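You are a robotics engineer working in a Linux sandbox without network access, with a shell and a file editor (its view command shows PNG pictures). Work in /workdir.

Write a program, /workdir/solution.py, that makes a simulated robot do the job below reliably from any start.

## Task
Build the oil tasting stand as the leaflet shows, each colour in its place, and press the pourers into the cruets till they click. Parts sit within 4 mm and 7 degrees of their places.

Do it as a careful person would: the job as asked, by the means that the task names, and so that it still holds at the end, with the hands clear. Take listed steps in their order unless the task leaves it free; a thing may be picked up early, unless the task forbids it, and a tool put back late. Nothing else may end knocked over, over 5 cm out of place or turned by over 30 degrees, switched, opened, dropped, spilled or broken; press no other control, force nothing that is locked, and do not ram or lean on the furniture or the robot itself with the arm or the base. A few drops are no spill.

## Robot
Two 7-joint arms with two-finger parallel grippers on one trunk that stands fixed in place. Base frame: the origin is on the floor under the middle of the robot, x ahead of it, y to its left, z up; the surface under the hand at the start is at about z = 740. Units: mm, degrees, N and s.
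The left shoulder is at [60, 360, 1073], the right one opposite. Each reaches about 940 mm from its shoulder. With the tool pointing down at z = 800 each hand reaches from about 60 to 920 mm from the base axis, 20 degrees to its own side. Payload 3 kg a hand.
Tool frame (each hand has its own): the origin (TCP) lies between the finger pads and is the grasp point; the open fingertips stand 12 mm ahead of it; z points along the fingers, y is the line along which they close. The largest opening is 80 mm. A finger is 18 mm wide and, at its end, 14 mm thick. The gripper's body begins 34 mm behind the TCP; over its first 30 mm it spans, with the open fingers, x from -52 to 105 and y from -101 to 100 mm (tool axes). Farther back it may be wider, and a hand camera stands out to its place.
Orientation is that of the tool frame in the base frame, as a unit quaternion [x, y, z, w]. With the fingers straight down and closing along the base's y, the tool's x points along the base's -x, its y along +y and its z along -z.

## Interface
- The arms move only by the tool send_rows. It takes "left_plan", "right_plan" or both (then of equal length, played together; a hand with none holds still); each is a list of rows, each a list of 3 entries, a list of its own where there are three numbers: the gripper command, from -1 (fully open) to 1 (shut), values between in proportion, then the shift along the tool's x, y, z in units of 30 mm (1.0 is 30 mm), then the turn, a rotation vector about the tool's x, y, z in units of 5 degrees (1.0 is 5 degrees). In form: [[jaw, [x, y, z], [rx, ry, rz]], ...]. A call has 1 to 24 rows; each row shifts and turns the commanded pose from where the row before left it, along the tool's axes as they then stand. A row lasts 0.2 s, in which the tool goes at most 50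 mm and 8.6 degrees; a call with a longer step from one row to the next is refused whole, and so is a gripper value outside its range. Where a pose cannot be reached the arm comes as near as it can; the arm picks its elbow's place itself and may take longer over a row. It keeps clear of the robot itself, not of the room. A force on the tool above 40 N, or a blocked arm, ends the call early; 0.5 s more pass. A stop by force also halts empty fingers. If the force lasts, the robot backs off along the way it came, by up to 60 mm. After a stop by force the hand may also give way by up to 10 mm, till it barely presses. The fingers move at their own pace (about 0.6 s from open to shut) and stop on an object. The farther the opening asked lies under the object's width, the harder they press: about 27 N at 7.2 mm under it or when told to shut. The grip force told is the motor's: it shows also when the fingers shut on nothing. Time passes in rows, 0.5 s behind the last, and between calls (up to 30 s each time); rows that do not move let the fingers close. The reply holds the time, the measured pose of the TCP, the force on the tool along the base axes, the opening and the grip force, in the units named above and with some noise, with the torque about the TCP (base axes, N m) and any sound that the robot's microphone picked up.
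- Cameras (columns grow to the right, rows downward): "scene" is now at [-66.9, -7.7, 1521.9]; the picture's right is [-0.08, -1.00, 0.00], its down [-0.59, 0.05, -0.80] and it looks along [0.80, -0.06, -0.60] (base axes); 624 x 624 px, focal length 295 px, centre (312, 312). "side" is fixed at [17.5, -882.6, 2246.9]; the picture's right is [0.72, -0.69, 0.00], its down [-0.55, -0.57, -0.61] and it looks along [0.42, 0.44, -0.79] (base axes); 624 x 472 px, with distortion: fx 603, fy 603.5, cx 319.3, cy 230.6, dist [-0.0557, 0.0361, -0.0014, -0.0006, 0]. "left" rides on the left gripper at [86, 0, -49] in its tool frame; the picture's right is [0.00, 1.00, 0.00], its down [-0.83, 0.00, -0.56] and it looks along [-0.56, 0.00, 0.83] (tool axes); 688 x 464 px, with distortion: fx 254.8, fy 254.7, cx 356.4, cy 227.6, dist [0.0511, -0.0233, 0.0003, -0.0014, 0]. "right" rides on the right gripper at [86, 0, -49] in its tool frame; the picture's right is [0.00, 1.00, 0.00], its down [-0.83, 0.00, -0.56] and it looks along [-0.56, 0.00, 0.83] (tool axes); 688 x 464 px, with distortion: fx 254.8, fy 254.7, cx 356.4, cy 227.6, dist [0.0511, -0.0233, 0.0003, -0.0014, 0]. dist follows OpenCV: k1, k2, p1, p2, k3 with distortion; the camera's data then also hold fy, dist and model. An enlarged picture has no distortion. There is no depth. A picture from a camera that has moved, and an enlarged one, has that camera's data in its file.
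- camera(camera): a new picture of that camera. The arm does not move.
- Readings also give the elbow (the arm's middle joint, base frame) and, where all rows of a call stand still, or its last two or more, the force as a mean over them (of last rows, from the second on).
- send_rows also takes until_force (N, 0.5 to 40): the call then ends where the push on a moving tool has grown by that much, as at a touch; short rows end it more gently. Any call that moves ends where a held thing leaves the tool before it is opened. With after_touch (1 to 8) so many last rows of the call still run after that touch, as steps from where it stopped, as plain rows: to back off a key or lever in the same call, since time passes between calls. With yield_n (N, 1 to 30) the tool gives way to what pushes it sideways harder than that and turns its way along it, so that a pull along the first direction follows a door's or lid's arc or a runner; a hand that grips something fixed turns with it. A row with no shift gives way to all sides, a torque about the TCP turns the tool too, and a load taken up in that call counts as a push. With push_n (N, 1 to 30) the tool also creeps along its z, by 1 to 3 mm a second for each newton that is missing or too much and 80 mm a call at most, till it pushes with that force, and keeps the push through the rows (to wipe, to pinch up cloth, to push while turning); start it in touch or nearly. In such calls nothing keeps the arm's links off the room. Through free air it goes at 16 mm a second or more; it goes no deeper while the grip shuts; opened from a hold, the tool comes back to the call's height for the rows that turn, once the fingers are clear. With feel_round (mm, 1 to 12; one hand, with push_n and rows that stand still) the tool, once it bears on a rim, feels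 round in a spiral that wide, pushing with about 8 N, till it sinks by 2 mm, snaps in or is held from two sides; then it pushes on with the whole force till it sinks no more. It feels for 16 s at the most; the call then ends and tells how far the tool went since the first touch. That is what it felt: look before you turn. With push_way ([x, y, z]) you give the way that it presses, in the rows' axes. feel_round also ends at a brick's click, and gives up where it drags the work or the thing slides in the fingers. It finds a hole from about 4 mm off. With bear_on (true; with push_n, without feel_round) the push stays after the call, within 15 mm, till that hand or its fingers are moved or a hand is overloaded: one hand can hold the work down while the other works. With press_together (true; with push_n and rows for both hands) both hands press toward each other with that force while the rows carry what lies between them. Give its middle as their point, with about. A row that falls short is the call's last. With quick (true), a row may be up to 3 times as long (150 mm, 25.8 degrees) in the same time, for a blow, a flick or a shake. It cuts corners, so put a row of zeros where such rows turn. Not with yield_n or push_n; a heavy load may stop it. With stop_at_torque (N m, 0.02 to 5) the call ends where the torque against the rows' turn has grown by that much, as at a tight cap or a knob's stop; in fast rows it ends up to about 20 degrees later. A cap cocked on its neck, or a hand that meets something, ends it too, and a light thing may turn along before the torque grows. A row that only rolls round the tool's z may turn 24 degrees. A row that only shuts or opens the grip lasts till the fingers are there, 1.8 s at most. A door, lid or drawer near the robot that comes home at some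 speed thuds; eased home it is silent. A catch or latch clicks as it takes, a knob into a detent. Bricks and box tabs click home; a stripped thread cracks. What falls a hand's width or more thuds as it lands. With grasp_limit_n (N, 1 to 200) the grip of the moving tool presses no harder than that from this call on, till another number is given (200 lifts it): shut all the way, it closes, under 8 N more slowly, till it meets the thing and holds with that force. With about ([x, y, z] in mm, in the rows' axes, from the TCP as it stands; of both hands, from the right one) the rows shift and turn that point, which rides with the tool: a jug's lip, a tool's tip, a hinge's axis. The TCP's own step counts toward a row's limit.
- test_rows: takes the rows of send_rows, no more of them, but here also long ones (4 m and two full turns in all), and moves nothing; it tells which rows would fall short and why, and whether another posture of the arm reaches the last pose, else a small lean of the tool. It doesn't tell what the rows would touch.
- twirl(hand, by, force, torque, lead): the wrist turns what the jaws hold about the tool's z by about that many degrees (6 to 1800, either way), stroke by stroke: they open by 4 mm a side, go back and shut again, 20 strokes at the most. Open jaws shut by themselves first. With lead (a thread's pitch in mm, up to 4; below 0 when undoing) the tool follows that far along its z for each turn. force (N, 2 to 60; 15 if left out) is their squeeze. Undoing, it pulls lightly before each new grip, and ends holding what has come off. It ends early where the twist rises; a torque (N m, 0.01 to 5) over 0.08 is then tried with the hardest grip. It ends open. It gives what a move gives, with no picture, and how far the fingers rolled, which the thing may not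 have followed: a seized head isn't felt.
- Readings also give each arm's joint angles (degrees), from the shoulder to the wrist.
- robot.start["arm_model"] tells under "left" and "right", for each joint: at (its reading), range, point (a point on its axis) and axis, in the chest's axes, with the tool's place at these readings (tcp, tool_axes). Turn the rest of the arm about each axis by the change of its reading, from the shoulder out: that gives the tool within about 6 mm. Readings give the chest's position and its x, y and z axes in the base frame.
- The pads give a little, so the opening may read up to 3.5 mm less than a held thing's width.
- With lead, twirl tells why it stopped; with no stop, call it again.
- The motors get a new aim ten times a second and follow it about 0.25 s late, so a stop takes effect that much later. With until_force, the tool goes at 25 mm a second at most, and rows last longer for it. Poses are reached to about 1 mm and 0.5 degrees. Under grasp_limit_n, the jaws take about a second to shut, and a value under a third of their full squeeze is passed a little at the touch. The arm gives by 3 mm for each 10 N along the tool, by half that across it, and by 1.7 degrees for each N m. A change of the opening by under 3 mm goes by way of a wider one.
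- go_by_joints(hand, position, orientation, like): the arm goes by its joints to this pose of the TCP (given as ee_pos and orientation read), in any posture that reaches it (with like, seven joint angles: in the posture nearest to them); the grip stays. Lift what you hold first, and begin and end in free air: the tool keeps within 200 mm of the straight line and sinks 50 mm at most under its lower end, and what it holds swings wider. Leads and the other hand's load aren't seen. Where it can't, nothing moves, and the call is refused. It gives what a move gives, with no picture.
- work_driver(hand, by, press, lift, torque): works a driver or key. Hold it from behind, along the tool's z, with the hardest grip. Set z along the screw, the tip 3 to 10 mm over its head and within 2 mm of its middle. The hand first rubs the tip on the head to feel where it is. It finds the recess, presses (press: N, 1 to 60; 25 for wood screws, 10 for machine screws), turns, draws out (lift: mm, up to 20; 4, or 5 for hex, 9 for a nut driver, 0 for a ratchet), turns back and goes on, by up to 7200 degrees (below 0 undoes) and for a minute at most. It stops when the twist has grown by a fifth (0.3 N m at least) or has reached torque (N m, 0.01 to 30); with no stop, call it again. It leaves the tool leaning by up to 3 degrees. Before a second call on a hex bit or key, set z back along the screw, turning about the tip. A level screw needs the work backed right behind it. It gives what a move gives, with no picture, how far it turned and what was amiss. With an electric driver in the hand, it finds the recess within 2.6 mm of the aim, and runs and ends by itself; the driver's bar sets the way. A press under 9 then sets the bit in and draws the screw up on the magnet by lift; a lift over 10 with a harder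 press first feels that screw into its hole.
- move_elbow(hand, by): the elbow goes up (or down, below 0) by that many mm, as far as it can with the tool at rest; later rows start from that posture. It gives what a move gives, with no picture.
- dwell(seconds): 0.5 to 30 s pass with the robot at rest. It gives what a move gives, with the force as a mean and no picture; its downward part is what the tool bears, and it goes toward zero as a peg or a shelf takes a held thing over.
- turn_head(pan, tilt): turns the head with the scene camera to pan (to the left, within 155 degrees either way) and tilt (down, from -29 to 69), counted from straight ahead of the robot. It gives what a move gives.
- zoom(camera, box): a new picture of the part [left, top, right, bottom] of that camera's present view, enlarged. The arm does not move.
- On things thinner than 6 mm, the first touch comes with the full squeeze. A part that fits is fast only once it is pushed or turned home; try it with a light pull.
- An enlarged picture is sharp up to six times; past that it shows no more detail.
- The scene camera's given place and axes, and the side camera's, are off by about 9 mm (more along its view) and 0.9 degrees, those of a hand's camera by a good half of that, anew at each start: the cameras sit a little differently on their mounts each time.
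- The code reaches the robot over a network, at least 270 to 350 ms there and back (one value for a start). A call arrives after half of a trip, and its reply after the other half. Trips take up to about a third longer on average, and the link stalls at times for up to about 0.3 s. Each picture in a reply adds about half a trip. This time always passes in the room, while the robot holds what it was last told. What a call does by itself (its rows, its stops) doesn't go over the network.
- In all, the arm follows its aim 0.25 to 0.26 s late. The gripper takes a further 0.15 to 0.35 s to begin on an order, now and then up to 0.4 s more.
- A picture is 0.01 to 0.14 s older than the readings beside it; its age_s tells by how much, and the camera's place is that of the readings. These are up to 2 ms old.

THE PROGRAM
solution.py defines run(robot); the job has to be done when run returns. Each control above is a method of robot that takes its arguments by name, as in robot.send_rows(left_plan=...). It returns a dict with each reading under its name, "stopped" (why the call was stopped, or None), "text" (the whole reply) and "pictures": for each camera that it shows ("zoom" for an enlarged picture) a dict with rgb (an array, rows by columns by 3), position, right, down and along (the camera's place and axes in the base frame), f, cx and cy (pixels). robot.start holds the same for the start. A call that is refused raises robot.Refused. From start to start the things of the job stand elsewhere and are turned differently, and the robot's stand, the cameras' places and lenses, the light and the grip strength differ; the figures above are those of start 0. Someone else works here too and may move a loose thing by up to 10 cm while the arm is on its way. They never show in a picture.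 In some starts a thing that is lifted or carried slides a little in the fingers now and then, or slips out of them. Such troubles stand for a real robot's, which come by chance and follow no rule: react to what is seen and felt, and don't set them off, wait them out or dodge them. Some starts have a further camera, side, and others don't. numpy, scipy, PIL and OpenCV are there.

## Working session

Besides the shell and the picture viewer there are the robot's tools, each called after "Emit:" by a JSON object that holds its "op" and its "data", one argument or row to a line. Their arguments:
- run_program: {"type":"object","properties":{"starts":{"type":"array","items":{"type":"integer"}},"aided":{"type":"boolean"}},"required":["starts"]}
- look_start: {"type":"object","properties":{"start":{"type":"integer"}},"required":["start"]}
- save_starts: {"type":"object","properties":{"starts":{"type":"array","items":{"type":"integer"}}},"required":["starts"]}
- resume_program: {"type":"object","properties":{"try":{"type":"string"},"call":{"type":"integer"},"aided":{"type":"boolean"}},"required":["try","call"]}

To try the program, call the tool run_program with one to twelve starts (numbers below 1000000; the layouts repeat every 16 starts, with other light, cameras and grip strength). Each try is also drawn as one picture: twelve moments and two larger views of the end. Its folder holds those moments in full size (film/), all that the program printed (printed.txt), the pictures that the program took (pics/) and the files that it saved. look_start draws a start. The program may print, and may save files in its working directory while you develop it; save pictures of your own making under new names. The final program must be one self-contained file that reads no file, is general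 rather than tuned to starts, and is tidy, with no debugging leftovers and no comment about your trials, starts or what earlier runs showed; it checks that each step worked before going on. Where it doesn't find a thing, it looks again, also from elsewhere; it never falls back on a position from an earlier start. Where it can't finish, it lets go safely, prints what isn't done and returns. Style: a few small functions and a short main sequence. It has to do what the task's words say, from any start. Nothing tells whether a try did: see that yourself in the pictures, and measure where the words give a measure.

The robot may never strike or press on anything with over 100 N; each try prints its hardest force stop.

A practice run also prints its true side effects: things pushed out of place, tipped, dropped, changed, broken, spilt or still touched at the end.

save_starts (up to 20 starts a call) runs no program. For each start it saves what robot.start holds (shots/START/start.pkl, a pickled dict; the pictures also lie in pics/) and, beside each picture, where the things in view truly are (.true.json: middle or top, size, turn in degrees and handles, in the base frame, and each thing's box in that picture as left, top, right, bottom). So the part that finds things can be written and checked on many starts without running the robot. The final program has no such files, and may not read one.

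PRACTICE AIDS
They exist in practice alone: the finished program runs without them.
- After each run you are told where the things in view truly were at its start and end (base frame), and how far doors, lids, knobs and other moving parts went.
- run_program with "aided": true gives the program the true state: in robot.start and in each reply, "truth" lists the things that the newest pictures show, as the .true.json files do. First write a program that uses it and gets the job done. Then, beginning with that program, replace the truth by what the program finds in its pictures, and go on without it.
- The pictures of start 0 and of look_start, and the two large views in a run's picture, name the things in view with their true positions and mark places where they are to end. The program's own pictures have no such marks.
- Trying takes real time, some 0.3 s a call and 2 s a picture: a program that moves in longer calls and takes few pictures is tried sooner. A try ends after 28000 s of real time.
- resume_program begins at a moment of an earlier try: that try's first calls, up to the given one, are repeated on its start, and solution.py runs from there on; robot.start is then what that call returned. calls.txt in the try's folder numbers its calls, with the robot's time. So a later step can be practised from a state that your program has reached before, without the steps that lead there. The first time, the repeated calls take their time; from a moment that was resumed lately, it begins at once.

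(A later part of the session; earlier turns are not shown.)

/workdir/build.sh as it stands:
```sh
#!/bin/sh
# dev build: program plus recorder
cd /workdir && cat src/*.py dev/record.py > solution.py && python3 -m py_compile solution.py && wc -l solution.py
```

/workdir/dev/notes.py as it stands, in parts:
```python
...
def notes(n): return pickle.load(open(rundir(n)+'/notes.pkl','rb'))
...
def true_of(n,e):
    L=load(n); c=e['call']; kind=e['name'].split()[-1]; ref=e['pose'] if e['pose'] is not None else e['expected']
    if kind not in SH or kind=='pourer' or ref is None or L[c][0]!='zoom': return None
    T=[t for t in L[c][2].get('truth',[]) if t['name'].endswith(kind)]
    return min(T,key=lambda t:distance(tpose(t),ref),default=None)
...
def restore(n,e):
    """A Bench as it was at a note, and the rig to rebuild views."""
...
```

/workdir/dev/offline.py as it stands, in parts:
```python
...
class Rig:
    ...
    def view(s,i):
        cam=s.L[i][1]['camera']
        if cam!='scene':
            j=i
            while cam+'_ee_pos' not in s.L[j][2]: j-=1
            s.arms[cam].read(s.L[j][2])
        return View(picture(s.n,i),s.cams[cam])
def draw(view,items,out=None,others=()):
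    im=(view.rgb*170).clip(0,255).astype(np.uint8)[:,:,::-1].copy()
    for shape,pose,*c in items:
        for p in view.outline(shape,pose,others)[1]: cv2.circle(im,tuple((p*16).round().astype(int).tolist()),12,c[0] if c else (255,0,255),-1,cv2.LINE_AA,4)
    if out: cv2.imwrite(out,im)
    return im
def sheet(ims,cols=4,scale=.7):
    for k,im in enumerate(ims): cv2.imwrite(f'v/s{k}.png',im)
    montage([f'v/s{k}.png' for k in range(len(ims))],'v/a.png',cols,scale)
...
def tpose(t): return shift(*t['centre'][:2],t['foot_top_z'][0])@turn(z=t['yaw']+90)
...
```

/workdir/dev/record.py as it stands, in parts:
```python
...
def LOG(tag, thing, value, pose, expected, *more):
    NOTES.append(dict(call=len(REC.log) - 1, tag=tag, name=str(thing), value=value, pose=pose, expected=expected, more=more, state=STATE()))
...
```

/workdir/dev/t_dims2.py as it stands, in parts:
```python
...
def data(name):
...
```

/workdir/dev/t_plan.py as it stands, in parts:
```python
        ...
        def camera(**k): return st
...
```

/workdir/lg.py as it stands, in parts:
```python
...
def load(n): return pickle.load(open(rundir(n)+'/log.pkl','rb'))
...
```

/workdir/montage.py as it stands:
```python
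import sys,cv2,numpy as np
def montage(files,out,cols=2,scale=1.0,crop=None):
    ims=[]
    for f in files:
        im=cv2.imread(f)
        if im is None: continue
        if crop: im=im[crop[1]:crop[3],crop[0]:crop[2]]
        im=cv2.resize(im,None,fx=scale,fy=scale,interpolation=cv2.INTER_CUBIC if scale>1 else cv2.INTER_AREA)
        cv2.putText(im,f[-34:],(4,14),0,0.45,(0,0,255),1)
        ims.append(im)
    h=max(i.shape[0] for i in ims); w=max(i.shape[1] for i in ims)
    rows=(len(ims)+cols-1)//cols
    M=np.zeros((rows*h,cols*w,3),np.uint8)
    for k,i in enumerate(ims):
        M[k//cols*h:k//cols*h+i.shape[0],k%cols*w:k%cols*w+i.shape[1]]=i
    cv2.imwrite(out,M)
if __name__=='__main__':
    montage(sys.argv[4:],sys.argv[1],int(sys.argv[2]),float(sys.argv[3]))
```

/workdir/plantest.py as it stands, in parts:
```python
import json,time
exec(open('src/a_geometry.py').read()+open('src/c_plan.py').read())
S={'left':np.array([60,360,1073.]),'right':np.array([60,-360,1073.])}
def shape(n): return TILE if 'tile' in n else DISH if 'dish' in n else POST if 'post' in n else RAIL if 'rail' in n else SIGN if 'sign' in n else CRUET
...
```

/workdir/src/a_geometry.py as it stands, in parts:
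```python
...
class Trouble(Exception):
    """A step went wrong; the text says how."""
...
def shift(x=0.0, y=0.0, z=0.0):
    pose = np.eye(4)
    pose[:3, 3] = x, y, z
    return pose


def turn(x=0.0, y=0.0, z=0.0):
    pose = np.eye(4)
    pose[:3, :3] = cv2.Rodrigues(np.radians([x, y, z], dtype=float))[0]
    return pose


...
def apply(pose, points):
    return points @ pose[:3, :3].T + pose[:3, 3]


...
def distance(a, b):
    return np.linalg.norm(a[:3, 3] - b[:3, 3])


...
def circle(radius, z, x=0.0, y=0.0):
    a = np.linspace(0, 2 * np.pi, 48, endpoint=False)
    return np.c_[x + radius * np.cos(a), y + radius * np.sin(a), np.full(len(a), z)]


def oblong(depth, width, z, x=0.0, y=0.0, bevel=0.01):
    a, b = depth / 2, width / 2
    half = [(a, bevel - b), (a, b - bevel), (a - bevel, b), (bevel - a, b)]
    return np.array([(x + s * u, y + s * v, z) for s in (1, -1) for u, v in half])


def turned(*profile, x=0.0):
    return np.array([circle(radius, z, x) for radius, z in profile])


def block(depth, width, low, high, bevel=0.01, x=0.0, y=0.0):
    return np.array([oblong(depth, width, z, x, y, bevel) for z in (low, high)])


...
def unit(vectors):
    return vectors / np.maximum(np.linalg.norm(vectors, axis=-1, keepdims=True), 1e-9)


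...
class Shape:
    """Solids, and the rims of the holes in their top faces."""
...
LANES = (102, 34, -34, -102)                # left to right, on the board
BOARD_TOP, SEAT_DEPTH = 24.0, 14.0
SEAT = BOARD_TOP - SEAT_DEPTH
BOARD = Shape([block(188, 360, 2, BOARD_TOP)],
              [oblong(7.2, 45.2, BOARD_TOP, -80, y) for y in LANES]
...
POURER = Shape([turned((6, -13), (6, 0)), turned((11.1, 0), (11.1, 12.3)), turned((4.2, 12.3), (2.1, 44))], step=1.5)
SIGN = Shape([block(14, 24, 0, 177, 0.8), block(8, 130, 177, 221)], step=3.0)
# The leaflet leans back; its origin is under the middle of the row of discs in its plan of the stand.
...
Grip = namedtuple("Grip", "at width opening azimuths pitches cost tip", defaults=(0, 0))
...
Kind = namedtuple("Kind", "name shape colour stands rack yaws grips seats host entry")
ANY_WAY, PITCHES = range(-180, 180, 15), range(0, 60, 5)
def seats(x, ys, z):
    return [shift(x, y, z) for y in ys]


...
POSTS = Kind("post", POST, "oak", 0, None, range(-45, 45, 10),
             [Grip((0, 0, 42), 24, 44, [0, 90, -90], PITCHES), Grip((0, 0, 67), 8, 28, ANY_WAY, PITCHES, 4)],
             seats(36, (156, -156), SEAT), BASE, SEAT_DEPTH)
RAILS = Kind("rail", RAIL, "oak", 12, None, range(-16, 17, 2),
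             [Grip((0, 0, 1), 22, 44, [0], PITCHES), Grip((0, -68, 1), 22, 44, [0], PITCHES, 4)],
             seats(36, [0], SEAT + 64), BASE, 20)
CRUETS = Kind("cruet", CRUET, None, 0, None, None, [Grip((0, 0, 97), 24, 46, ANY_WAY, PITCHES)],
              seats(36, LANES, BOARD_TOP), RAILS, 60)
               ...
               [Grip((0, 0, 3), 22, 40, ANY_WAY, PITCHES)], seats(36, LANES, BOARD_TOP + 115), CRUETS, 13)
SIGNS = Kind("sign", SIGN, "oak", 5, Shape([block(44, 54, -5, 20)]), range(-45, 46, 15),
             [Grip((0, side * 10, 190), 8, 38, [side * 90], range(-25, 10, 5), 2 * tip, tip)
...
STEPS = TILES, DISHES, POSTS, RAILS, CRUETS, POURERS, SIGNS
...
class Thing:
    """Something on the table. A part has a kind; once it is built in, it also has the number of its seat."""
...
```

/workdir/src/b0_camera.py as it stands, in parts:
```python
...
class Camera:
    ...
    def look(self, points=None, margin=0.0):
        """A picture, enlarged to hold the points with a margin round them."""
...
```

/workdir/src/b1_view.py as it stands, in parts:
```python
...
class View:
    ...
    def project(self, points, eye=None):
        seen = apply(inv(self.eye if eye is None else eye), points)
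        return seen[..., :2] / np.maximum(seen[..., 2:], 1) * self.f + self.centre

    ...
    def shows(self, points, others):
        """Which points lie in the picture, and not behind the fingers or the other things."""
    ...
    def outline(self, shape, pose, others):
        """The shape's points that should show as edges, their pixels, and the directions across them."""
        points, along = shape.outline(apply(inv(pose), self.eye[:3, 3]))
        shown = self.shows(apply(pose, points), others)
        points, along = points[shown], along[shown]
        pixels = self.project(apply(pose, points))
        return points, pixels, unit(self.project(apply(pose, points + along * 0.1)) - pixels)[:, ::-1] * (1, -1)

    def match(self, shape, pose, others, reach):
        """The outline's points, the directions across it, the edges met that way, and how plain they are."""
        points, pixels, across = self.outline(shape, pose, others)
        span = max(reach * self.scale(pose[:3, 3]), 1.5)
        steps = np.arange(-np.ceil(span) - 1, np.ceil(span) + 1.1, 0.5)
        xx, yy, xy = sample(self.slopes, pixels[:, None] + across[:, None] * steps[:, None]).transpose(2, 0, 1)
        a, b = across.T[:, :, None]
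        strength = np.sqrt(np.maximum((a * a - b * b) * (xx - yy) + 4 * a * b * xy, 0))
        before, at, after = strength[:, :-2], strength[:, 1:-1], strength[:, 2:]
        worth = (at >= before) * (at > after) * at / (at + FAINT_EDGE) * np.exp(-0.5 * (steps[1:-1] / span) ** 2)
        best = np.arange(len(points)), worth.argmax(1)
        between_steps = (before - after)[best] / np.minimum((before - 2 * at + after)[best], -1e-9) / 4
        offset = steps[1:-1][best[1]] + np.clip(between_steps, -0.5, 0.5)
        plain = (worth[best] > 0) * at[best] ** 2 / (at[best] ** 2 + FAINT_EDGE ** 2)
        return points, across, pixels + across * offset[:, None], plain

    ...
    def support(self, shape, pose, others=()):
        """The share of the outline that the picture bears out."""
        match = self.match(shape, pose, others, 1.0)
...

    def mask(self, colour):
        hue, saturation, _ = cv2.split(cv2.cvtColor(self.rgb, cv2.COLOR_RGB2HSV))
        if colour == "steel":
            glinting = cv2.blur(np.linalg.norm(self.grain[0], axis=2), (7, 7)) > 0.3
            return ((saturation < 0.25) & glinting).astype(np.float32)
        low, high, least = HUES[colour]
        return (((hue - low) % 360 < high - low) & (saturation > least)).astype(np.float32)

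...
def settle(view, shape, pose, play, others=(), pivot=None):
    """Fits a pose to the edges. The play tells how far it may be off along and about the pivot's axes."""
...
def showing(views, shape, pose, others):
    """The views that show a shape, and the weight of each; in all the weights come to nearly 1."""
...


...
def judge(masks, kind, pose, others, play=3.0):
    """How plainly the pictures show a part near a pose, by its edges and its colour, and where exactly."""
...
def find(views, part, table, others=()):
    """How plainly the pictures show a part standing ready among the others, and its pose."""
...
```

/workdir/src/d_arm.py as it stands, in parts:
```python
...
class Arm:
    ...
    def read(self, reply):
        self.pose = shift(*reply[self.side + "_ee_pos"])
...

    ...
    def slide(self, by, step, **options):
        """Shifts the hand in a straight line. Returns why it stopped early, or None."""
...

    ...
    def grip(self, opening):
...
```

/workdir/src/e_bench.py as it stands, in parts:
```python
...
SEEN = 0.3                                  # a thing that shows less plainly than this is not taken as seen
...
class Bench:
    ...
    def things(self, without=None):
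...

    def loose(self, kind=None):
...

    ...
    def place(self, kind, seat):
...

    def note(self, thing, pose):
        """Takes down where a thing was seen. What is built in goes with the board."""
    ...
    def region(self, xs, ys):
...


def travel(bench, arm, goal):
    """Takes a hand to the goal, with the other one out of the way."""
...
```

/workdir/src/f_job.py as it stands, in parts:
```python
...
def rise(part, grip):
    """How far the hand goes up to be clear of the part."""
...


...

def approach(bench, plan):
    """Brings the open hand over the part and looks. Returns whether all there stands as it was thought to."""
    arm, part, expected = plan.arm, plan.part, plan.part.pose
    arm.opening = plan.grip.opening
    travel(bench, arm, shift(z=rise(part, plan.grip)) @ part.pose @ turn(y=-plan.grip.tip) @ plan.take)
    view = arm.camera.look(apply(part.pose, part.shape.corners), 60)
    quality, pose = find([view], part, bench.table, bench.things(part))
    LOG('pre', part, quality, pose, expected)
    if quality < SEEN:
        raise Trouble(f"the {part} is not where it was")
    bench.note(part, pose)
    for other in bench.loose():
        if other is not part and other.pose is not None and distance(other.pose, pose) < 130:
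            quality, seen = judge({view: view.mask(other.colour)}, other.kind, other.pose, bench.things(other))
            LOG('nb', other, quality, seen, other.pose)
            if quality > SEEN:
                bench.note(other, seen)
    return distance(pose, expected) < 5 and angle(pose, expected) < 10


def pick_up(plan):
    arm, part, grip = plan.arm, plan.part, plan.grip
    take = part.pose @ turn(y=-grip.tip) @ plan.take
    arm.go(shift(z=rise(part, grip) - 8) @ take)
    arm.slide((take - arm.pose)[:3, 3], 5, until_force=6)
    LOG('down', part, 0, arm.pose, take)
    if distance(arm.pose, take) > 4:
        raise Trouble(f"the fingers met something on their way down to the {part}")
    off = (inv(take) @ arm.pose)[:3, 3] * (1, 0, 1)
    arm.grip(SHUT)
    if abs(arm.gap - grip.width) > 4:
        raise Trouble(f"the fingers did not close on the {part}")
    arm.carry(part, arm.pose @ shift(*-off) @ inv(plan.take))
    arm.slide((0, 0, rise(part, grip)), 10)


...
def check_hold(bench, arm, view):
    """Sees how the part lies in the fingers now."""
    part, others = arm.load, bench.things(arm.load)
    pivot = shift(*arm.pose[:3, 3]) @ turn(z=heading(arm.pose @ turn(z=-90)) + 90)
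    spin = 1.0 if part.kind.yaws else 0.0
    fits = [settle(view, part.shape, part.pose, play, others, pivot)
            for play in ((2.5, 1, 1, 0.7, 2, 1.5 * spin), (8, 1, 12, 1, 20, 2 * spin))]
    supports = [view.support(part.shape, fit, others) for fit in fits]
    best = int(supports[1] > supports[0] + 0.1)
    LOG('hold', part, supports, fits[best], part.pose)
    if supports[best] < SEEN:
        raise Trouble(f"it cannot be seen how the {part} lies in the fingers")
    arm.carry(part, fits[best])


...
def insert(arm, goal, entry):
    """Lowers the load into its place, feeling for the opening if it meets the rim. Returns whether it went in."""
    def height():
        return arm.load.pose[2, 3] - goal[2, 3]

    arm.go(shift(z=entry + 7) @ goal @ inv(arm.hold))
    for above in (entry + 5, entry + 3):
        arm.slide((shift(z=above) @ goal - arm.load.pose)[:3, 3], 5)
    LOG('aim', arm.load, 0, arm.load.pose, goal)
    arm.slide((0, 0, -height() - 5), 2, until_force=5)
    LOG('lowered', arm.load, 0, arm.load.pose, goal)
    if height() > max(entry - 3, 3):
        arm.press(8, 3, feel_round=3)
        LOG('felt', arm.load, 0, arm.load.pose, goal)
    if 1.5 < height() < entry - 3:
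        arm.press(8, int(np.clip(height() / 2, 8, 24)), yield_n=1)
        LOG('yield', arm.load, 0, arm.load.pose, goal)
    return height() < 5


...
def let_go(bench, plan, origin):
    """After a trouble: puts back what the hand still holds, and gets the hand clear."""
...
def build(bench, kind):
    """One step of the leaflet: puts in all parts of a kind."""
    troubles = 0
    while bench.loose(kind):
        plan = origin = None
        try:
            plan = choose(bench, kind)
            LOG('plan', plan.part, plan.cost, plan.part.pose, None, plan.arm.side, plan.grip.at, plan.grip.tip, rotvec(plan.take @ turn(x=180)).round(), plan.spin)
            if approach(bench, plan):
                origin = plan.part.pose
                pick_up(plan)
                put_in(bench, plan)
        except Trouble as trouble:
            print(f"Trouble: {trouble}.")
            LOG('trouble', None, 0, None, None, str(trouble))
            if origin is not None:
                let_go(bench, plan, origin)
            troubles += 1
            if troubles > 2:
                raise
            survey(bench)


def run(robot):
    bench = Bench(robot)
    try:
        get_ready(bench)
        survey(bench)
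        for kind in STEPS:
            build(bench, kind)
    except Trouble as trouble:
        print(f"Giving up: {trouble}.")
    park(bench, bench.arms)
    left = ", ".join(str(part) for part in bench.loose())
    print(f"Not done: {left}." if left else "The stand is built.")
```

View /workdir/v/a.png

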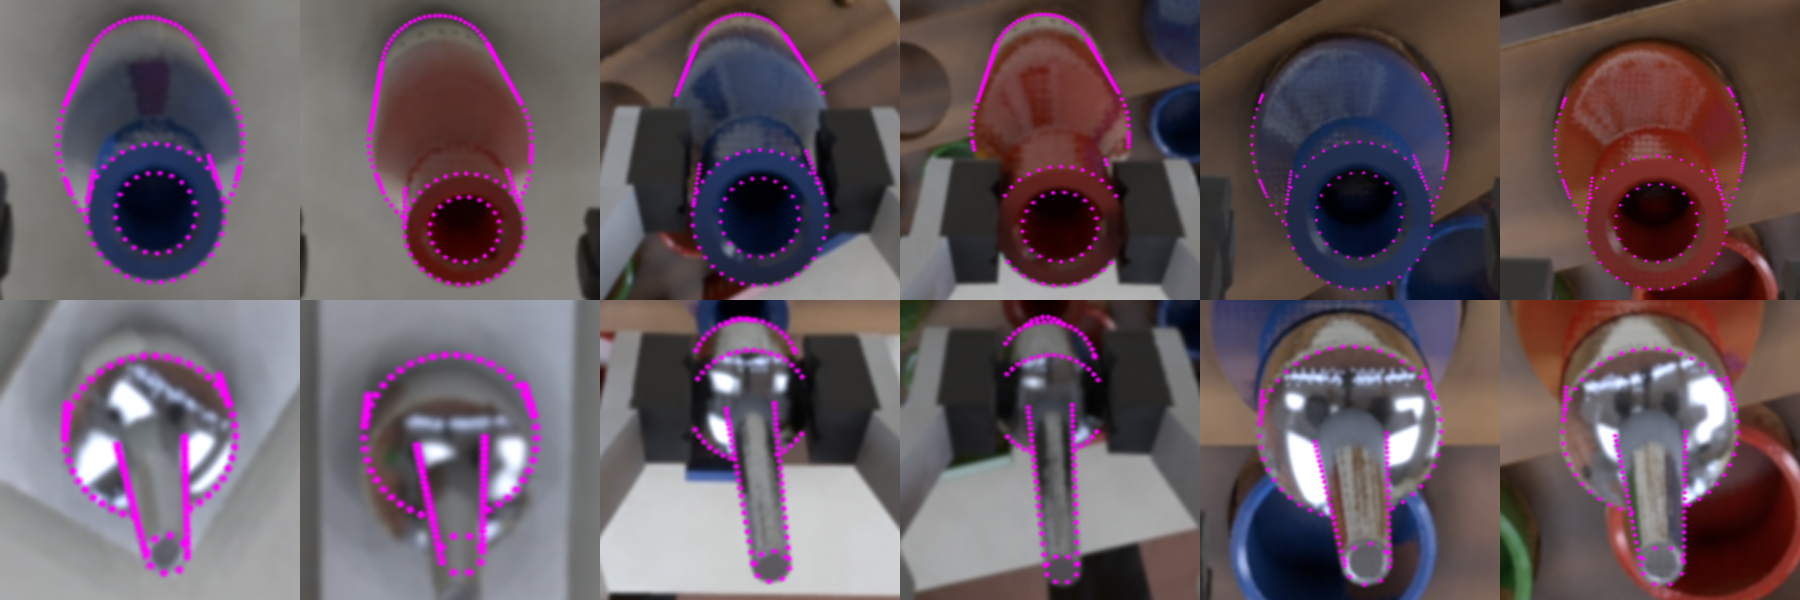

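```bash
cd /workdir && export OMP_NUM_THREADS=1 OPENBLAS_NUM_THREADS=1; python3 - <<'EOF'
s=open('src/a_geometry.py').read()
a=s.index('BOARD = Shape('); b=s.index('SIGN = Shape(')
s=s[:a]+'''BOARD_EDGE = BOARD_TOP - 1.5                # edges are bevelled; the shapes give them where they show
BOARD = Shape([block(188, 360, 2, BOARD_EDGE)],
              [oblong(7.2, 45.2, BOARD_EDGE, -80, y) for y in LANES]
              + [circle(24.9, BOARD_EDGE, -34, y) for y in LANES]
              + [oblong(25, 25, BOARD_EDGE, 36, y) for y in (156, -156)] + [oblong(14.8, 25, BOARD_EDGE, 79)], 4.0)
TILE = Shape([block(5.6, 42.8, 0, 40)])
DISH = Shape([turned((22.5, 0), (24, 1.5), (24, 28.2), (22.8, 28.7))], [circle(20.4, 28.7)])
POST = Shape([block(24, 24, 0, 63.6, 0.5), turned((4, 62), (4, 81), (2.8, 83), (1, 84))])
RAIL = Shape([block(57, 344, 0, 8.7)],
             [circle(23.3, 8.7, 0, y) for y in LANES] + [circle(4.8, 8.7, 0, y) for y in (156, -156)], 4.0)
CRUET = Shape([turned((21, 0), (22, 1), (22, 73), (19.3, 84), (9, 101)), turned((12, 88), (12, 114.2))],
              [circle(7.1, 114.2)])
POURER = Shape([turned((6, -13), (6, 1)), turned((11.1, 0), (11.1, 12.3)), turned((4.4, 11), (2.1, 44))], step=1.5)
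'''+s[b:]
s=s.replace('seats(36, [0], SEAT + 64)','seats(36, [0], SEAT + 65.5)').replace('Grip((0, 0, 67), 8','Grip((0, 0, 68), 8')
s=s.replace('Grip((0, 0, 1), 22, 44, [0], PITCHES), Grip((0, -68, 1)','Grip((0, 0, 2), 22, 44, [0], PITCHES), Grip((0, -68, 2)')
open('src/a_geometry.py','w').write(s)
s=open('src/b1_view.py').read()
old=s[s.index('        shown = self.shows(apply(pose, points), others)\n'):s.index('    def match(')]
new='''        pixels = self.project(apply(pose, points))
        steps = self.project(apply(pose, points + along * 0.1)) - pixels
        lengths = np.linalg.norm(steps, axis=1) * self.shows(apply(pose, points), others)
        even = np.diff(np.floor(np.cumsum(lengths) / max(lengths.max(initial=0), 1e-9)), prepend=0) > 0
        return points[even], pixels[even], unit(steps[even])[:, ::-1] * (1, -1)

'''
s=s.replace(old,new)
open('src/b1_view.py','w').write(s)
EOF
cat > dev/t_pre.py <<'EOF'
from notes import *
ims=[]
for n in[(10,s) for s in(0,17,35,52)]:
    for e in notes(n):
        name=e['name'].split()[-1]
        if e['tag']=='pre' and name in sys.argv[1:]:
            b=restore(n,e); v=b.rig.view(e['call']); up=shift(z=740-b.table)
            me=min((t for t in b.parts if t.pose is not None and t.kind.name==name),key=lambda t:distance(t.pose,e['expected']))
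            oth=[Thing(t.shape,up@t.pose) for t in b.things(me)]
            q,p=judge({v:v.mask(me.colour)},me.kind,up@e['expected'],oth,6); t=true_of(n,e)
            print(n[1],e['call'],me,round(q,2),round(v.support(me.shape,p,oth),2),p[:3,3].round(1),(p-tpose(t))[:3,3].round(1) if t else '')
            ims.append(draw(v,[(me.shape,p)],others=oth))
sheet(ims[-4:],2,.8)
EOF
python3 dev/t_pre.py pourer cruet post rail; rm -f v/a.png; python3 dev/t_pre.py sign
```

```text
0 219 oak post 0.68 0.71 [ 883.9 -280.6  740. ] [0.9 0.4 0. ]
0 236 oak post 0.56 0.59 [848.7 141.9 740. ] [0.7 0.9 0. ]
0 268 oak rail 0.45 0.71 [884. -76. 752.] [1. 0. 0.]
0 283 oak rail 0.53 0.68 [884.1 -76.  752. ] [1.1 0.  0. ]
0 299 oak rail 0.54 0.71 [884.1 -76.2 752. ] [ 1.1 -0.2  0. ]
0 319 blue cruet 0.48 0.5 [767.1 387.  740. ] [1.1 1.  0. ]
0 338 red cruet 0.38 0.39 [838.1 407.2 740. ] [2.1 0.2 0. ]
0 340 red cruet 0.43 0.46 [838.2 406.8 740. ] [ 2.2 -0.2  0. ]
0 359 green cruet 0.43 0.45 [669.9 295.5 740. ] [1.9 0.5 0. ]
0 377 yellow cruet 0.47 0.49 [828.8 254.9 740. ] [ 1.8 -0.1  0. ]
0 396 steel pourer 0.55 0.58 [611.2 190.1 758. ] 
0 417 steel pourer 0.51 0.54 [666.9 190.1 758. ] 
0 432 steel pourer 0.51 0.54 [722.5 189.9 758. ] 
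0 449 steel pourer 0.53 0.56 [778.9 190.9 758. ] 
0 452 steel pourer 0.47 0.5 [778.9 191.2 758. ] 
35 170 oak post 0.65 0.68 [ 894.2 -274.8  740. ] [1.2 0.2 0. ]
35 188 oak post 0.62 0.65 [837.1 213.8 740. ] [0.1 0.8 0. ]
35 207 oak post 0.55 0.58 [836.7 213.9 740. ] [0.7 0.9 0. ]
35 223 oak rail 0.44 0.57 [893.2 -49.5 752. ] [ 1.2 -0.5  0. ]
35 235 oak rail 0.46 0.61 [892.8 -49.4 752. ] [ 0.8 -0.4  0. ]
35 248 oak rail 0.5 0.59 [892.9 -49.9 752. ] [ 0.9 -0.9  0. ]
52 161 oak post 0.7 0.74 [ 820.5 -312.5  740. ] [ 0.5 -0.5  0. ]
52 178 oak post 0.36 0.38 [900.3 146.8 740. ] [0.3 1.8 0. ]
52 196 oak rail 0.53 0.68 [868.3 -69.6 752. ] [-0.7  0.4  0. ]
52 214 blue cruet 0.37 0.39 [758.5 387.  740. ] [0.5 2.  0. ]
52 227 blue cruet 0.38 0.4 [758.4 387.1 740. ] [0.4 2.1 0. ]
52 280 blue cruet 0.38 0.4 [761.6 388.3 740. ] [1.6 1.3 0. ]
0 473 oak sign 0.07 0.54 [ 865.4 -386.   745. ] [ 0.4 -1.   0. ]
0 488 oak sign 0.03 0.61 [ 865.6 -387.   745. ] [ 0.6 -2.   0. ]
0 502 oak sign 0.06 0.54 [ 865.1 -385.8  745. ] [ 0.1 -0.8  0. ]
```

View /workdir/v/a.png

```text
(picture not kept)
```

```bash
cd /workdir && export OMP_NUM_THREADS=1 OPENBLAS_NUM_THREADS=1; cat > dev/t_cruet.py <<'EOF'
import sys; sys.argv=sys.argv[:1]+[]; 
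from t_dims2 import *
D=data('cruet')
def mk(r=22,sh=73,r2=19.3,z2=84,top=114.2,rim=7.1,neck=12,foot=0): return Shape([turned((r-1,foot),(r,foot+1),(r,sh),(r2,z2),(9,101)),turned((neck,88),(neck,top))],[circle(rim,top)])
for kw in [{},dict(top=113.3),dict(top=112.4),dict(top=113.3,rim=7.5),dict(top=113.3,rim=6.7),dict(top=113.3,sh=77),dict(top=113.3,sh=77,r2=20.5),dict(top=113.3,r=21.6),dict(top=113.3,neck=12.3),dict(top=113.3,neck=11.7),dict(top=113.3,foot=2),dict(top=115)]:
    s=mk(**kw); R={}
    for v,p,o,t in D:
        q=settle(v,s,p,(2,2,2,1,1,0) if t=='hold' else (3,3,0,0,0,0),o); R.setdefault(t,[]).append([v.support(s,q,o),np.linalg.norm((v.eye-q)[:2,3])-np.linalg.norm((v.eye-p)[:2,3])])
    print(kw,{t:np.mean(x,0).round(2).tolist() for t,x in R.items()},flush=True)
EOF
python3 dev/t_cruet.py
```

```text
{} {'pre': [0.43, -1.46], 'hold': [0.53, 0.09], 'after': [0.64, -0.82]}
{'top': 113.3} {'pre': [0.47, -0.93], 'hold': [0.53, 0.56], 'after': [0.63, -0.35]}
{'top': 112.4} {'pre': [0.51, -0.39], 'hold': [0.54, 0.41], 'after': [0.6, 0.03]}
{'top': 113.3, 'rim': 7.5} {'pre': [0.43, -0.87], 'hold': [0.52, 0.67], 'after': [0.61, -0.24]}
{'top': 113.3, 'rim': 6.7} {'pre': [0.46, -0.83], 'hold': [0.5, 0.56], 'after': [0.61, -0.19]}
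{'top': 113.3, 'sh': 77} {'pre': [0.44, -0.91], 'hold': [0.55, 0.38], 'after': [0.56, -0.33]}
{'top': 113.3, 'sh': 77, 'r2': 20.5} {'pre': [0.42, -0.91], 'hold': [0.53, 0.32], 'after': [0.55, -0.26]}
{'top': 113.3, 'r': 21.6} {'pre': [0.5, -0.91], 'hold': [0.53, 0.01], 'after': [0.61, -0.44]}
{'top': 113.3, 'neck': 12.3} {'pre': [0.38, -0.92], 'hold': [0.55, -0.01], 'after': [0.6, -0.65]}
{'top': 113.3, 'neck': 11.7} {'pre': [0.5, -0.79], 'hold': [0.54, 0.46], 'after': [0.57, -0.65]}
{'top': 113.3, 'foot': 2} {'pre': [0.48, -0.92], 'hold': [0.52, 0.28], 'after': [0.63, -0.36]}
{'top': 115} {'pre': [0.41, -1.9], 'hold': [0.52, 0.43], 'after': [0.62, -1.38]}
```

```bash
cd /workdir && export OMP_NUM_THREADS=1 OPENBLAS_NUM_THREADS=1; python3 dev/notes.py "
for s in(0,35,52):
    tell((10,s),name='dish',tags=('aim','lowered','felt','yield','after','trouble'))
    moved((10,s))
" | cut -c1-110 | head -90; python3 lg.py "
L=load((10,35))
print([l[2]['text'][:700] for l in L if l[0]=='send_rows' and l[1].get('feel_round')][:1])"
```

```text
121 aim blue dish  d(-0.2 -0.5 15.8) r(-0.2 0.1 -0.3) 
122 lowered blue dish  d(-0.3 -0.4 8.5) r(-0.2 0.1 -0.3) 
123 yield blue dish  d(-1.5 0.2 5.3) r(-0.3 -0.8 0.3) 
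131 aim blue dish  d(-0.4 0.3 17.4) r(0.0 0.1 -0.2) 
132 lowered blue dish  d(-0.2 0.0 8.3) r(0.0 0.1 -0.2) 
133 yield blue dish  d(-2.3 -0.4 2.4) r(-0.1 0.0 -0.1) 
136 after blue dish (0.80) d(-0.4 -0.1 0.0) r(0.0 0.0 -0.0) vsT(-0.2 0.3 -2.1) 
169 aim red dish  d(0.7 -1.5 17.0) r(0.0 0.0 0.3) 
170 lowered red dish  d(-0.3 -1.7 8.9) r(-0.1 0.1 0.2) 
171 yield red dish  d(-0.1 -1.7 8.5) r(-0.4 -0.7 0.3) 
177 aim red dish  d(0.6 0.1 16.2) r(0.1 0.1 -0.2) 
178 lowered red dish  d(-0.8 -0.1 -0.2) r(0.1 0.1 -0.2) 
181 after red dish (0.80) d(-0.8 0.4 0.0) r(0.0 0.0 0.0) vsT(0.8 -0.1 -2.1) 
193 aim green dish  d(-0.2 -0.1 17.8) r(0.1 0.1 0.2) 
194 lowered green dish  d(0.5 0.6 12.1) r(0.1 0.2 0.2) 
195 felt green dish  d(0.2 0.1 0.1) r(-0.0 -0.3 0.0) 
198 after green dish (0.77) d(0.7 0.4 0.0) r(0.0 0.0 -0.0) vsT(-0.1 -0.0 -2.1) 
212 aim yellow dish  d(-0.5 -0.0 16.6) r(0.0 0.2 0.3) 
213 lowered yellow dish  d(-0.7 0.1 0.2) r(-0.1 0.1 0.1) 
216 after yellow dish (0.82) d(-0.3 0.3 0.0) r(0.0 0.0 -0.0) vsT(0.5 -0.2 -2.1) 
  new at 58 dipping dish [ 786. -320.  755.] tilt 0 | plans [(38, 'blue tile'), (55, 'red tile')]
  new at 146 dipping dish [ 788. -316.  755.] tilt 0 | plans [(107, 'blue dish'), (136, 'red dish')]
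116 aim blue dish  d(-0.2 0.5 16.9) r(0.2 0.2 0.3) 
117 lowered blue dish  d(-0.2 0.8 8.4) r(0.2 0.4 0.3) 
118 yield blue dish  d(0.4 0.4 -0.0) r(0.2 0.1 0.3) 
121 after blue dish (0.82) d(0.8 0.5 0.0) r(0.0 0.0 -0.0) vsT(0.5 0.4 -2.5) 
132 aim red dish  d(0.0 0.1 17.3) r(0.1 0.0 -0.1) 
133 lowered red dish  d(0.3 -0.1 9.8) r(0.1 0.2 -0.2) 
134 yield red dish  d(-0.1 -0.1 -0.0) r(0.1 -0.2 -0.1) 
137 after red dish (0.80) d(0.5 0.3 0.0) r(0.0 0.0 -0.0) vsT(-0.1 0.7 -2.5) 
148 aim green dish  d(0.1 -0.1 16.8) r(-0.5 -0.3 0.0) 
149 lowered green dish  d(-0.1 -0.1 0.1) r(-0.4 -0.3 0.1) 
152 after green dish (0.80) d(0.4 0.2 0.0) r(0.0 0.0 -0.0) vsT(0.0 0.5 -2.5) 
163 aim yellow dish  d(0.6 0.4 17.1) r(-0.3 0.0 0.1) 
164 lowered yellow dish  d(-0.5 -0.1 8.2) r(-0.3 0.0 0.1) 
165 yield yellow dish  d(-0.3 0.2 0.3) r(0.1 -0.1 0.1) 
168 after yellow dish (0.78) d(0.2 0.5 0.0) r(0.0 0.0 -0.0) vsT(-0.1 -0.3 -2.5) 
107 aim blue dish  d(-0.3 0.3 17.6) r(-0.1 -0.2 0.1) 
108 lowered blue dish  d(-0.4 0.5 -0.1) r(-0.1 -0.2 0.1) 
111 after blue dish (0.78) d(-0.1 0.7 0.0) r(0.0 0.0 -0.0) vsT(-0.7 -0.5 -1.7) 
122 aim red dish  d(0.1 0.3 16.5) r(0.3 -0.3 0.2) 
123 lowered red dish  d(0.1 -0.3 10.1) r(0.1 -0.2 0.2) 
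124 yield red dish  d(-0.1 -0.3 -0.3) r(0.3 -0.4 0.2) 
127 after red dish (0.74) d(0.6 -0.2 0.0) r(0.0 0.0 -0.0) vsT(-1.2 -0.2 -1.7) 
138 aim green dish  d(-0.9 -0.1 17.9) r(0.2 0.4 0.5) 
139 lowered green dish  d(-0.5 -0.0 -0.3) r(0.2 0.4 0.5) 
142 after green dish (0.79) d(0.2 0.5 0.0) r(0.0 0.0 -0.0) vsT(-1.1 0.4 -1.7) 
154 aim yellow dish  d(-0.2 -0.3 17.1) r(-0.1 -0.2 0.0) 
155 lowered yellow dish  d(-0.1 -0.4 -0.1) r(-0.1 -0.2 0.0) 
158 after yellow dish (0.73) d(0.8 -0.2 0.0) r(0.0 0.0 -0.0) vsT(-1.0 -0.2 -1.7) 
['time_s: 423.3\nleft_ee_pos: [559.3, 420.4, 1047.6]\nleft_orientation: [0.976, 0.0, 0.216, 0.0]\nleft_force: [-0.8, 0.4, 0.3]\nleft_mean force: [-0.02, 0.03, -0.03]\nleft_torque: [0.02, -0.01, -0.03]\nleft_finger_gap: 80.2\nleft_gripper_force: 0.1\nleft_joint angles: [35.6, -20.0, -44.8, 146.8, -23.7, 24.4, -170.8]\nleft_elbow: [48.4, 441.2, 1390.3]\nright_ee_pos: [757.8, -203.1, 803.9]\nright_orientation: [0.924, -0.001, 0.383, -0.004]\nright_force: [-5.0, 0.3, 8.7]\nright_mean force: [-0.53, -0.01, 7.4]\nright_torque: [-0.05, 0.18, -0.02]\nright_finger_gap: 23.3\nright_gripper_force: 44.7\nright_joint angles: [-8.2, 48.3, 19.7, 96.0, -122.9, 16.4, -62.5]\nright_elbow: [348.3, -373.7, 1223.1]\nright joints all']
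```

```bash
cd /workdir && export OMP_NUM_THREADS=1 OPENBLAS_NUM_THREADS=1; python3 - <<'EOF'
s=open('src/a_geometry.py').read()
s=s.replace('''turned((21, 0), (22, 1), (22, 73), (19.3, 84), (9, 101)), turned((12, 88), (12, 114.2))],
              [circle(7.1, 114.2)])''','''turned((20.7, 0), (21.7, 1), (21.7, 74), (19.3, 84), (9, 101)), turned((11.9, 88), (11.9, 113.3))],
              [circle(7.1, 113.3)])''')
s=s.replace('Kind("sign", SIGN, "oak"','Kind("sign", SIGN, "slate"')
open('src/a_geometry.py','w').write(s)
s=open('src/b1_view.py').read()
s=s.replace('''hue, saturation, _ = cv2.split(cv2.cvtColor(self.rgb, cv2.COLOR_RGB2HSV))
''','''hue, saturation, value = cv2.split(cv2.cvtColor(self.rgb, cv2.COLOR_RGB2HSV))
        if colour == "slate":
            return np.maximum((saturation < 0.4) & (value < 0.45), self.mask("oak"))
''')
open('src/b1_view.py','w').write(s)
s=open('src/f_job.py').read()
a=s.index('def approach('); b=s.index('def pick_up(')
s=s[:a]+'''def look_again(bench, view, part):
    """Sees where a loose part stands now, be it where it was or elsewhere in the view. Returns whether it was seen."""
    others = bench.things(part)
    quality, pose = judge({view: view.mask(part.colour)}, part.kind, part.pose, others, 6)
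    if quality < SEEN:
        LOG('gone', part, quality, pose, part.pose)
        quality, pose = find([view], part, bench.table, others)
    LOG('nb', part, quality, pose, part.pose)
    if quality > SEEN:
        bench.note(part, pose)
    return quality > SEEN


def approach(bench, plan):
    """Brings the open hand over the part and looks. Returns whether all there stands as it was thought to."""
    arm, part = plan.arm, plan.part
    arm.opening = plan.grip.opening
    travel(bench, arm, shift(z=rise(part, plan.grip)) @ part.pose @ turn(y=-plan.grip.tip) @ plan.take)
    view = arm.camera.look()
    near = {other: other.pose for other in bench.loose() if other.pose is not None
            and distance(other.pose, part.pose) < 200 and showing([view], other.shape, other.pose, bench.things(other))}
    if not look_again(bench, view, part):
        raise Trouble(f"the {part} is not where it was")
    LOG('pre', part, 0, part.pose, near.get(part))
    for other in near:
        if other is not part and not look_again(bench, view, other):
            LOG('unseen', other, view.shows(apply(other.pose, other.shape.core), bench.things(other)).mean(), other.pose, None)
    return all(distance(other.pose, pose) < 5 for other, pose in near.items())


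'''+s[b:]
s=s.replace('''    for above in (entry + 5, entry + 3):
        arm.slide((shift(z=above) @ goal - arm.load.pose)[:3, 3], 5)
''','''    for above, gain in ((entry + 5, 1), (entry + 3, 0.6)):
        arm.slide((shift(z=above) @ goal - arm.load.pose)[:3, 3] * (gain, gain, 1), 5)
''')
s=s.replace("(8, 1, 12, 1, 20, 2 * spin))]","(5, 1, 10, 1, 15, 2 * spin))]").replace("supports[0] + 0.1)","supports[0] + 0.15)")
s=s.replace("LOG('hold', part, supports, fits[best], part.pose)","LOG('hold', part, supports, fits[best], part.pose, (fits[1] - part.pose)[:3, 3].round(1))")
s=s.replace('''        for kind in STEPS:
            build(bench, kind)
''','''        for kind in STEPS:
            try:
                build(bench, kind)
            except Trouble as trouble:
                print(f"SKIP: {trouble}.")
                if kind in (POSTS, RAILS, CRUETS): raise
''')
s=s.replace('''            if origin is not None:
                let_go(bench, plan, origin)
            troubles += 1
''','''            if origin is not None:
                let_go(bench, plan, origin)
                if plan.part.pose is None:
                    plan.arm.camera.look(); bench.head.look(bench.region((520, 1000), (-300, 300)))
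                    goal = bench.place(kind, plan.seat); view = plan.arm.camera.look()
                    pose = settle(view, plan.part.shape, goal, (2, 2, 0, 0, 0, 1 if kind.yaws else 0), bench.things())
                    LOG('seated?', plan.part, view.support(plan.part.shape, pose, bench.things()), pose, goal)
                    if view.support(plan.part.shape, pose, bench.things()) > 0.55:
                        plan.part.pose, plan.part.seat = pose, plan.seat
            troubles += 1
''')
open('src/f_job.py','w').write(s)
s=open('src/c_plan.py').read()
open('src/c_plan.py','w').write(s)
EOF
rm dev/cal_*.pkl; (python3 dev/t_survey.py 0 > v/o0.txt 2>&1 &  python3 dev/t_survey.py 1 > v/o1.txt 2>&1; wait); cat v/o0.txt v/o1.txt; ./build.sh
```

```text
(9, 1) [718.45 -50.41 740.17   0.     0.     0.06] 21
    rai 0.75 1; sig 0.60 2; cru 0.55 1; cru 0.52 1; cru 0.51 0; cru 0.57 1; dis 0.59 1; dis 0.55 1; dis 0.46 1; dis 0.55 1; pos 0.69 0; pos 0.67 1; til 0.62 1; til 0.45 2; til 0.60 2; til 0.61 2; pou 0.54 5; pou 0.54 2; pou 0.52 4; pou 0.52 4; EXTRA ['pos 0.00', 'pou 0.29', 'cru 0.15', 'til 0.08', 'dis 0.00', 'dis 0.00', 'til 0.02'] 58
(9, 3) [718.29 -50.15 740.48   0.     0.    -0.01] 19
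    rai 0.70 1; sig 0.59 3; cru 0.49 1; cru 0.56 1; cru 0.52 1; cru 0.56 1; dis 0.55 1; dis 0.59 1; dis 0.53 1; dis 0.55 1; pos 0.76 1; pos 0.75 1; til 0.58 3; til 0.51 3; til 0.55 0; til 0.59 2; pou 0.60 3; pou 0.56 5; pou 0.53 3; pou 0.53 4; EXTRA ['pos 0.00', 'pou 0.31', 'cru 0.13', 'til 0.00', 'dis 0.00', 'dis 0.00', 'til 0.00'] 56
(9, 7) [719.14 -50.66 739.98   0.     0.    -0.07] 18
    rai 0.77 1; sig 0.60 3; cru 0.58 0; cru 0.57 0; cru 0.38 1; cru 0.58 1; dis 0.61 0; dis 0.59 1; dis 0.49 1; dis 0.54 1; pos 0.73 0; pos 0.66 1; til 0.53 2; til 0.55 2; til 0.54 2; til 0.57 2; pou 0.56 1; pou 0.55 3; pou 0.51 3; pou 0.49 4; EXTRA ['pos 0.00', 'pou 0.27', 'cru 0.11', 'til 0.16', 'dis 0.10', 'dis 0.00', 'til 0.00'] 53
(9, 12) [719.46 -50.57 739.44   0.     0.     0.06] 18
    rai 0.76 0; sig 0.58 2; cru 0.47 1; cru 0.48 1; cru 0.55 0; cru 0.62 1; dis 0.65 1; dis 0.58 2; dis 0.49 1; dis 0.51 2; pos 0.70 1; pos 0.65 1; til 0.53 1; til 0.60 1; til 0.55 1; til 0.56 1; pou 0.60 2; pou 0.59 4; pou 0.53 3; pou 0.51 3; EXTRA ['pos 0.00', 'pou 0.29', 'cru 0.13', 'til 0.01', 'dis 0.00', 'dis 0.00', 'til 0.14'] 51
(9, 18) [719.25 -50.88 739.78   0.     0.    -0.25] 22
    rai 0.77 1; sig 0.56 4; cru 0.48 2; cru 0.51 2; cru 0.53 3; cru 0.58 2; dis 0.60 2; dis 0.54 1; dis 0.48 2; dis 0.52 1; pos 0.67 2; pos 0.66 2; til 0.56 3; til 0.59 3; til 0.57 3; til 0.55 3; pou 0.57 2; pou 0.55 4; pou 0.55 3; pou 0.51 1; EXTRA ['pos 0.04', 'pou 0.27', 'cru 0.12', 'til 0.15', 'dis 0.00', 'dis 0.00', 'til 0.04'] 57
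(9, 21) [718.75 -50.08 740.12   0.     0.     0.13] 18
    rai 0.81 1; sig 0.62 3; cru 0.50 1; cru 0.53 1; cru 0.65 1; cru 0.63 1; dis 0.62 1; dis 0.58 0; dis 0.50 0; dis 0.57 1; pos 0.75 1; pos 0.73 1; til 0.58 1; til 0.53 1; til 0.62 0; til 0.55 1; pou 0.61 3; pou 0.56 4; pou 0.54 5; pou 0.50 5; EXTRA ['pos 0.00', 'pou 0.30', 'cru 0.13', 'til 0.08', 'dis 0.05', 'dis 0.00', 'til 0.06'] 56
(9, 41) [718.52 -50.38 740.     0.     0.     0.06] 18
    rai 0.82 1; sig 0.62 3; cru 0.59 1; cru 0.57 1; cru 0.61 0; cru 0.62 1; dis 0.77 1; dis 0.64 1; dis 0.53 1; dis 0.56 1; pos 0.71 1; pos 0.70 1; til 0.58 2; til 0.37 3; til 0.64 3; til 0.55 2; pou 0.54 3; pou 0.53 2; pou 0.51 4; pou 0.49 5; EXTRA ['pos 0.00', 'pou 0.28', 'cru 0.13', 'til 0.15', 'dis 0.08', 'dis 0.00', 'til 0.03'] 52
(9, 46) [719.73 -50.56 739.52   0.     0.    -0.06] 17
    rai 0.81 0; sig 0.59 2; cru 0.50 2; cru 0.51 1; cru 0.56 2; cru 0.59 1; dis 0.60 1; dis 0.55 1; dis 0.50 1; dis 0.57 1; pos 0.70 1; pos 0.68 0; til 0.59 1; til 0.48 1; til 0.58 2; til 0.56 1; pou 0.55 1; pou 0.52 2; pou 0.51 2; pou 0.50 2; EXTRA ['pos 0.00', 'pou 0.31', 'cru 0.12', 'til 0.09', 'dis 0.00', 'dis 0.00', 'til 0.12'] 49
1114 solution.py
```

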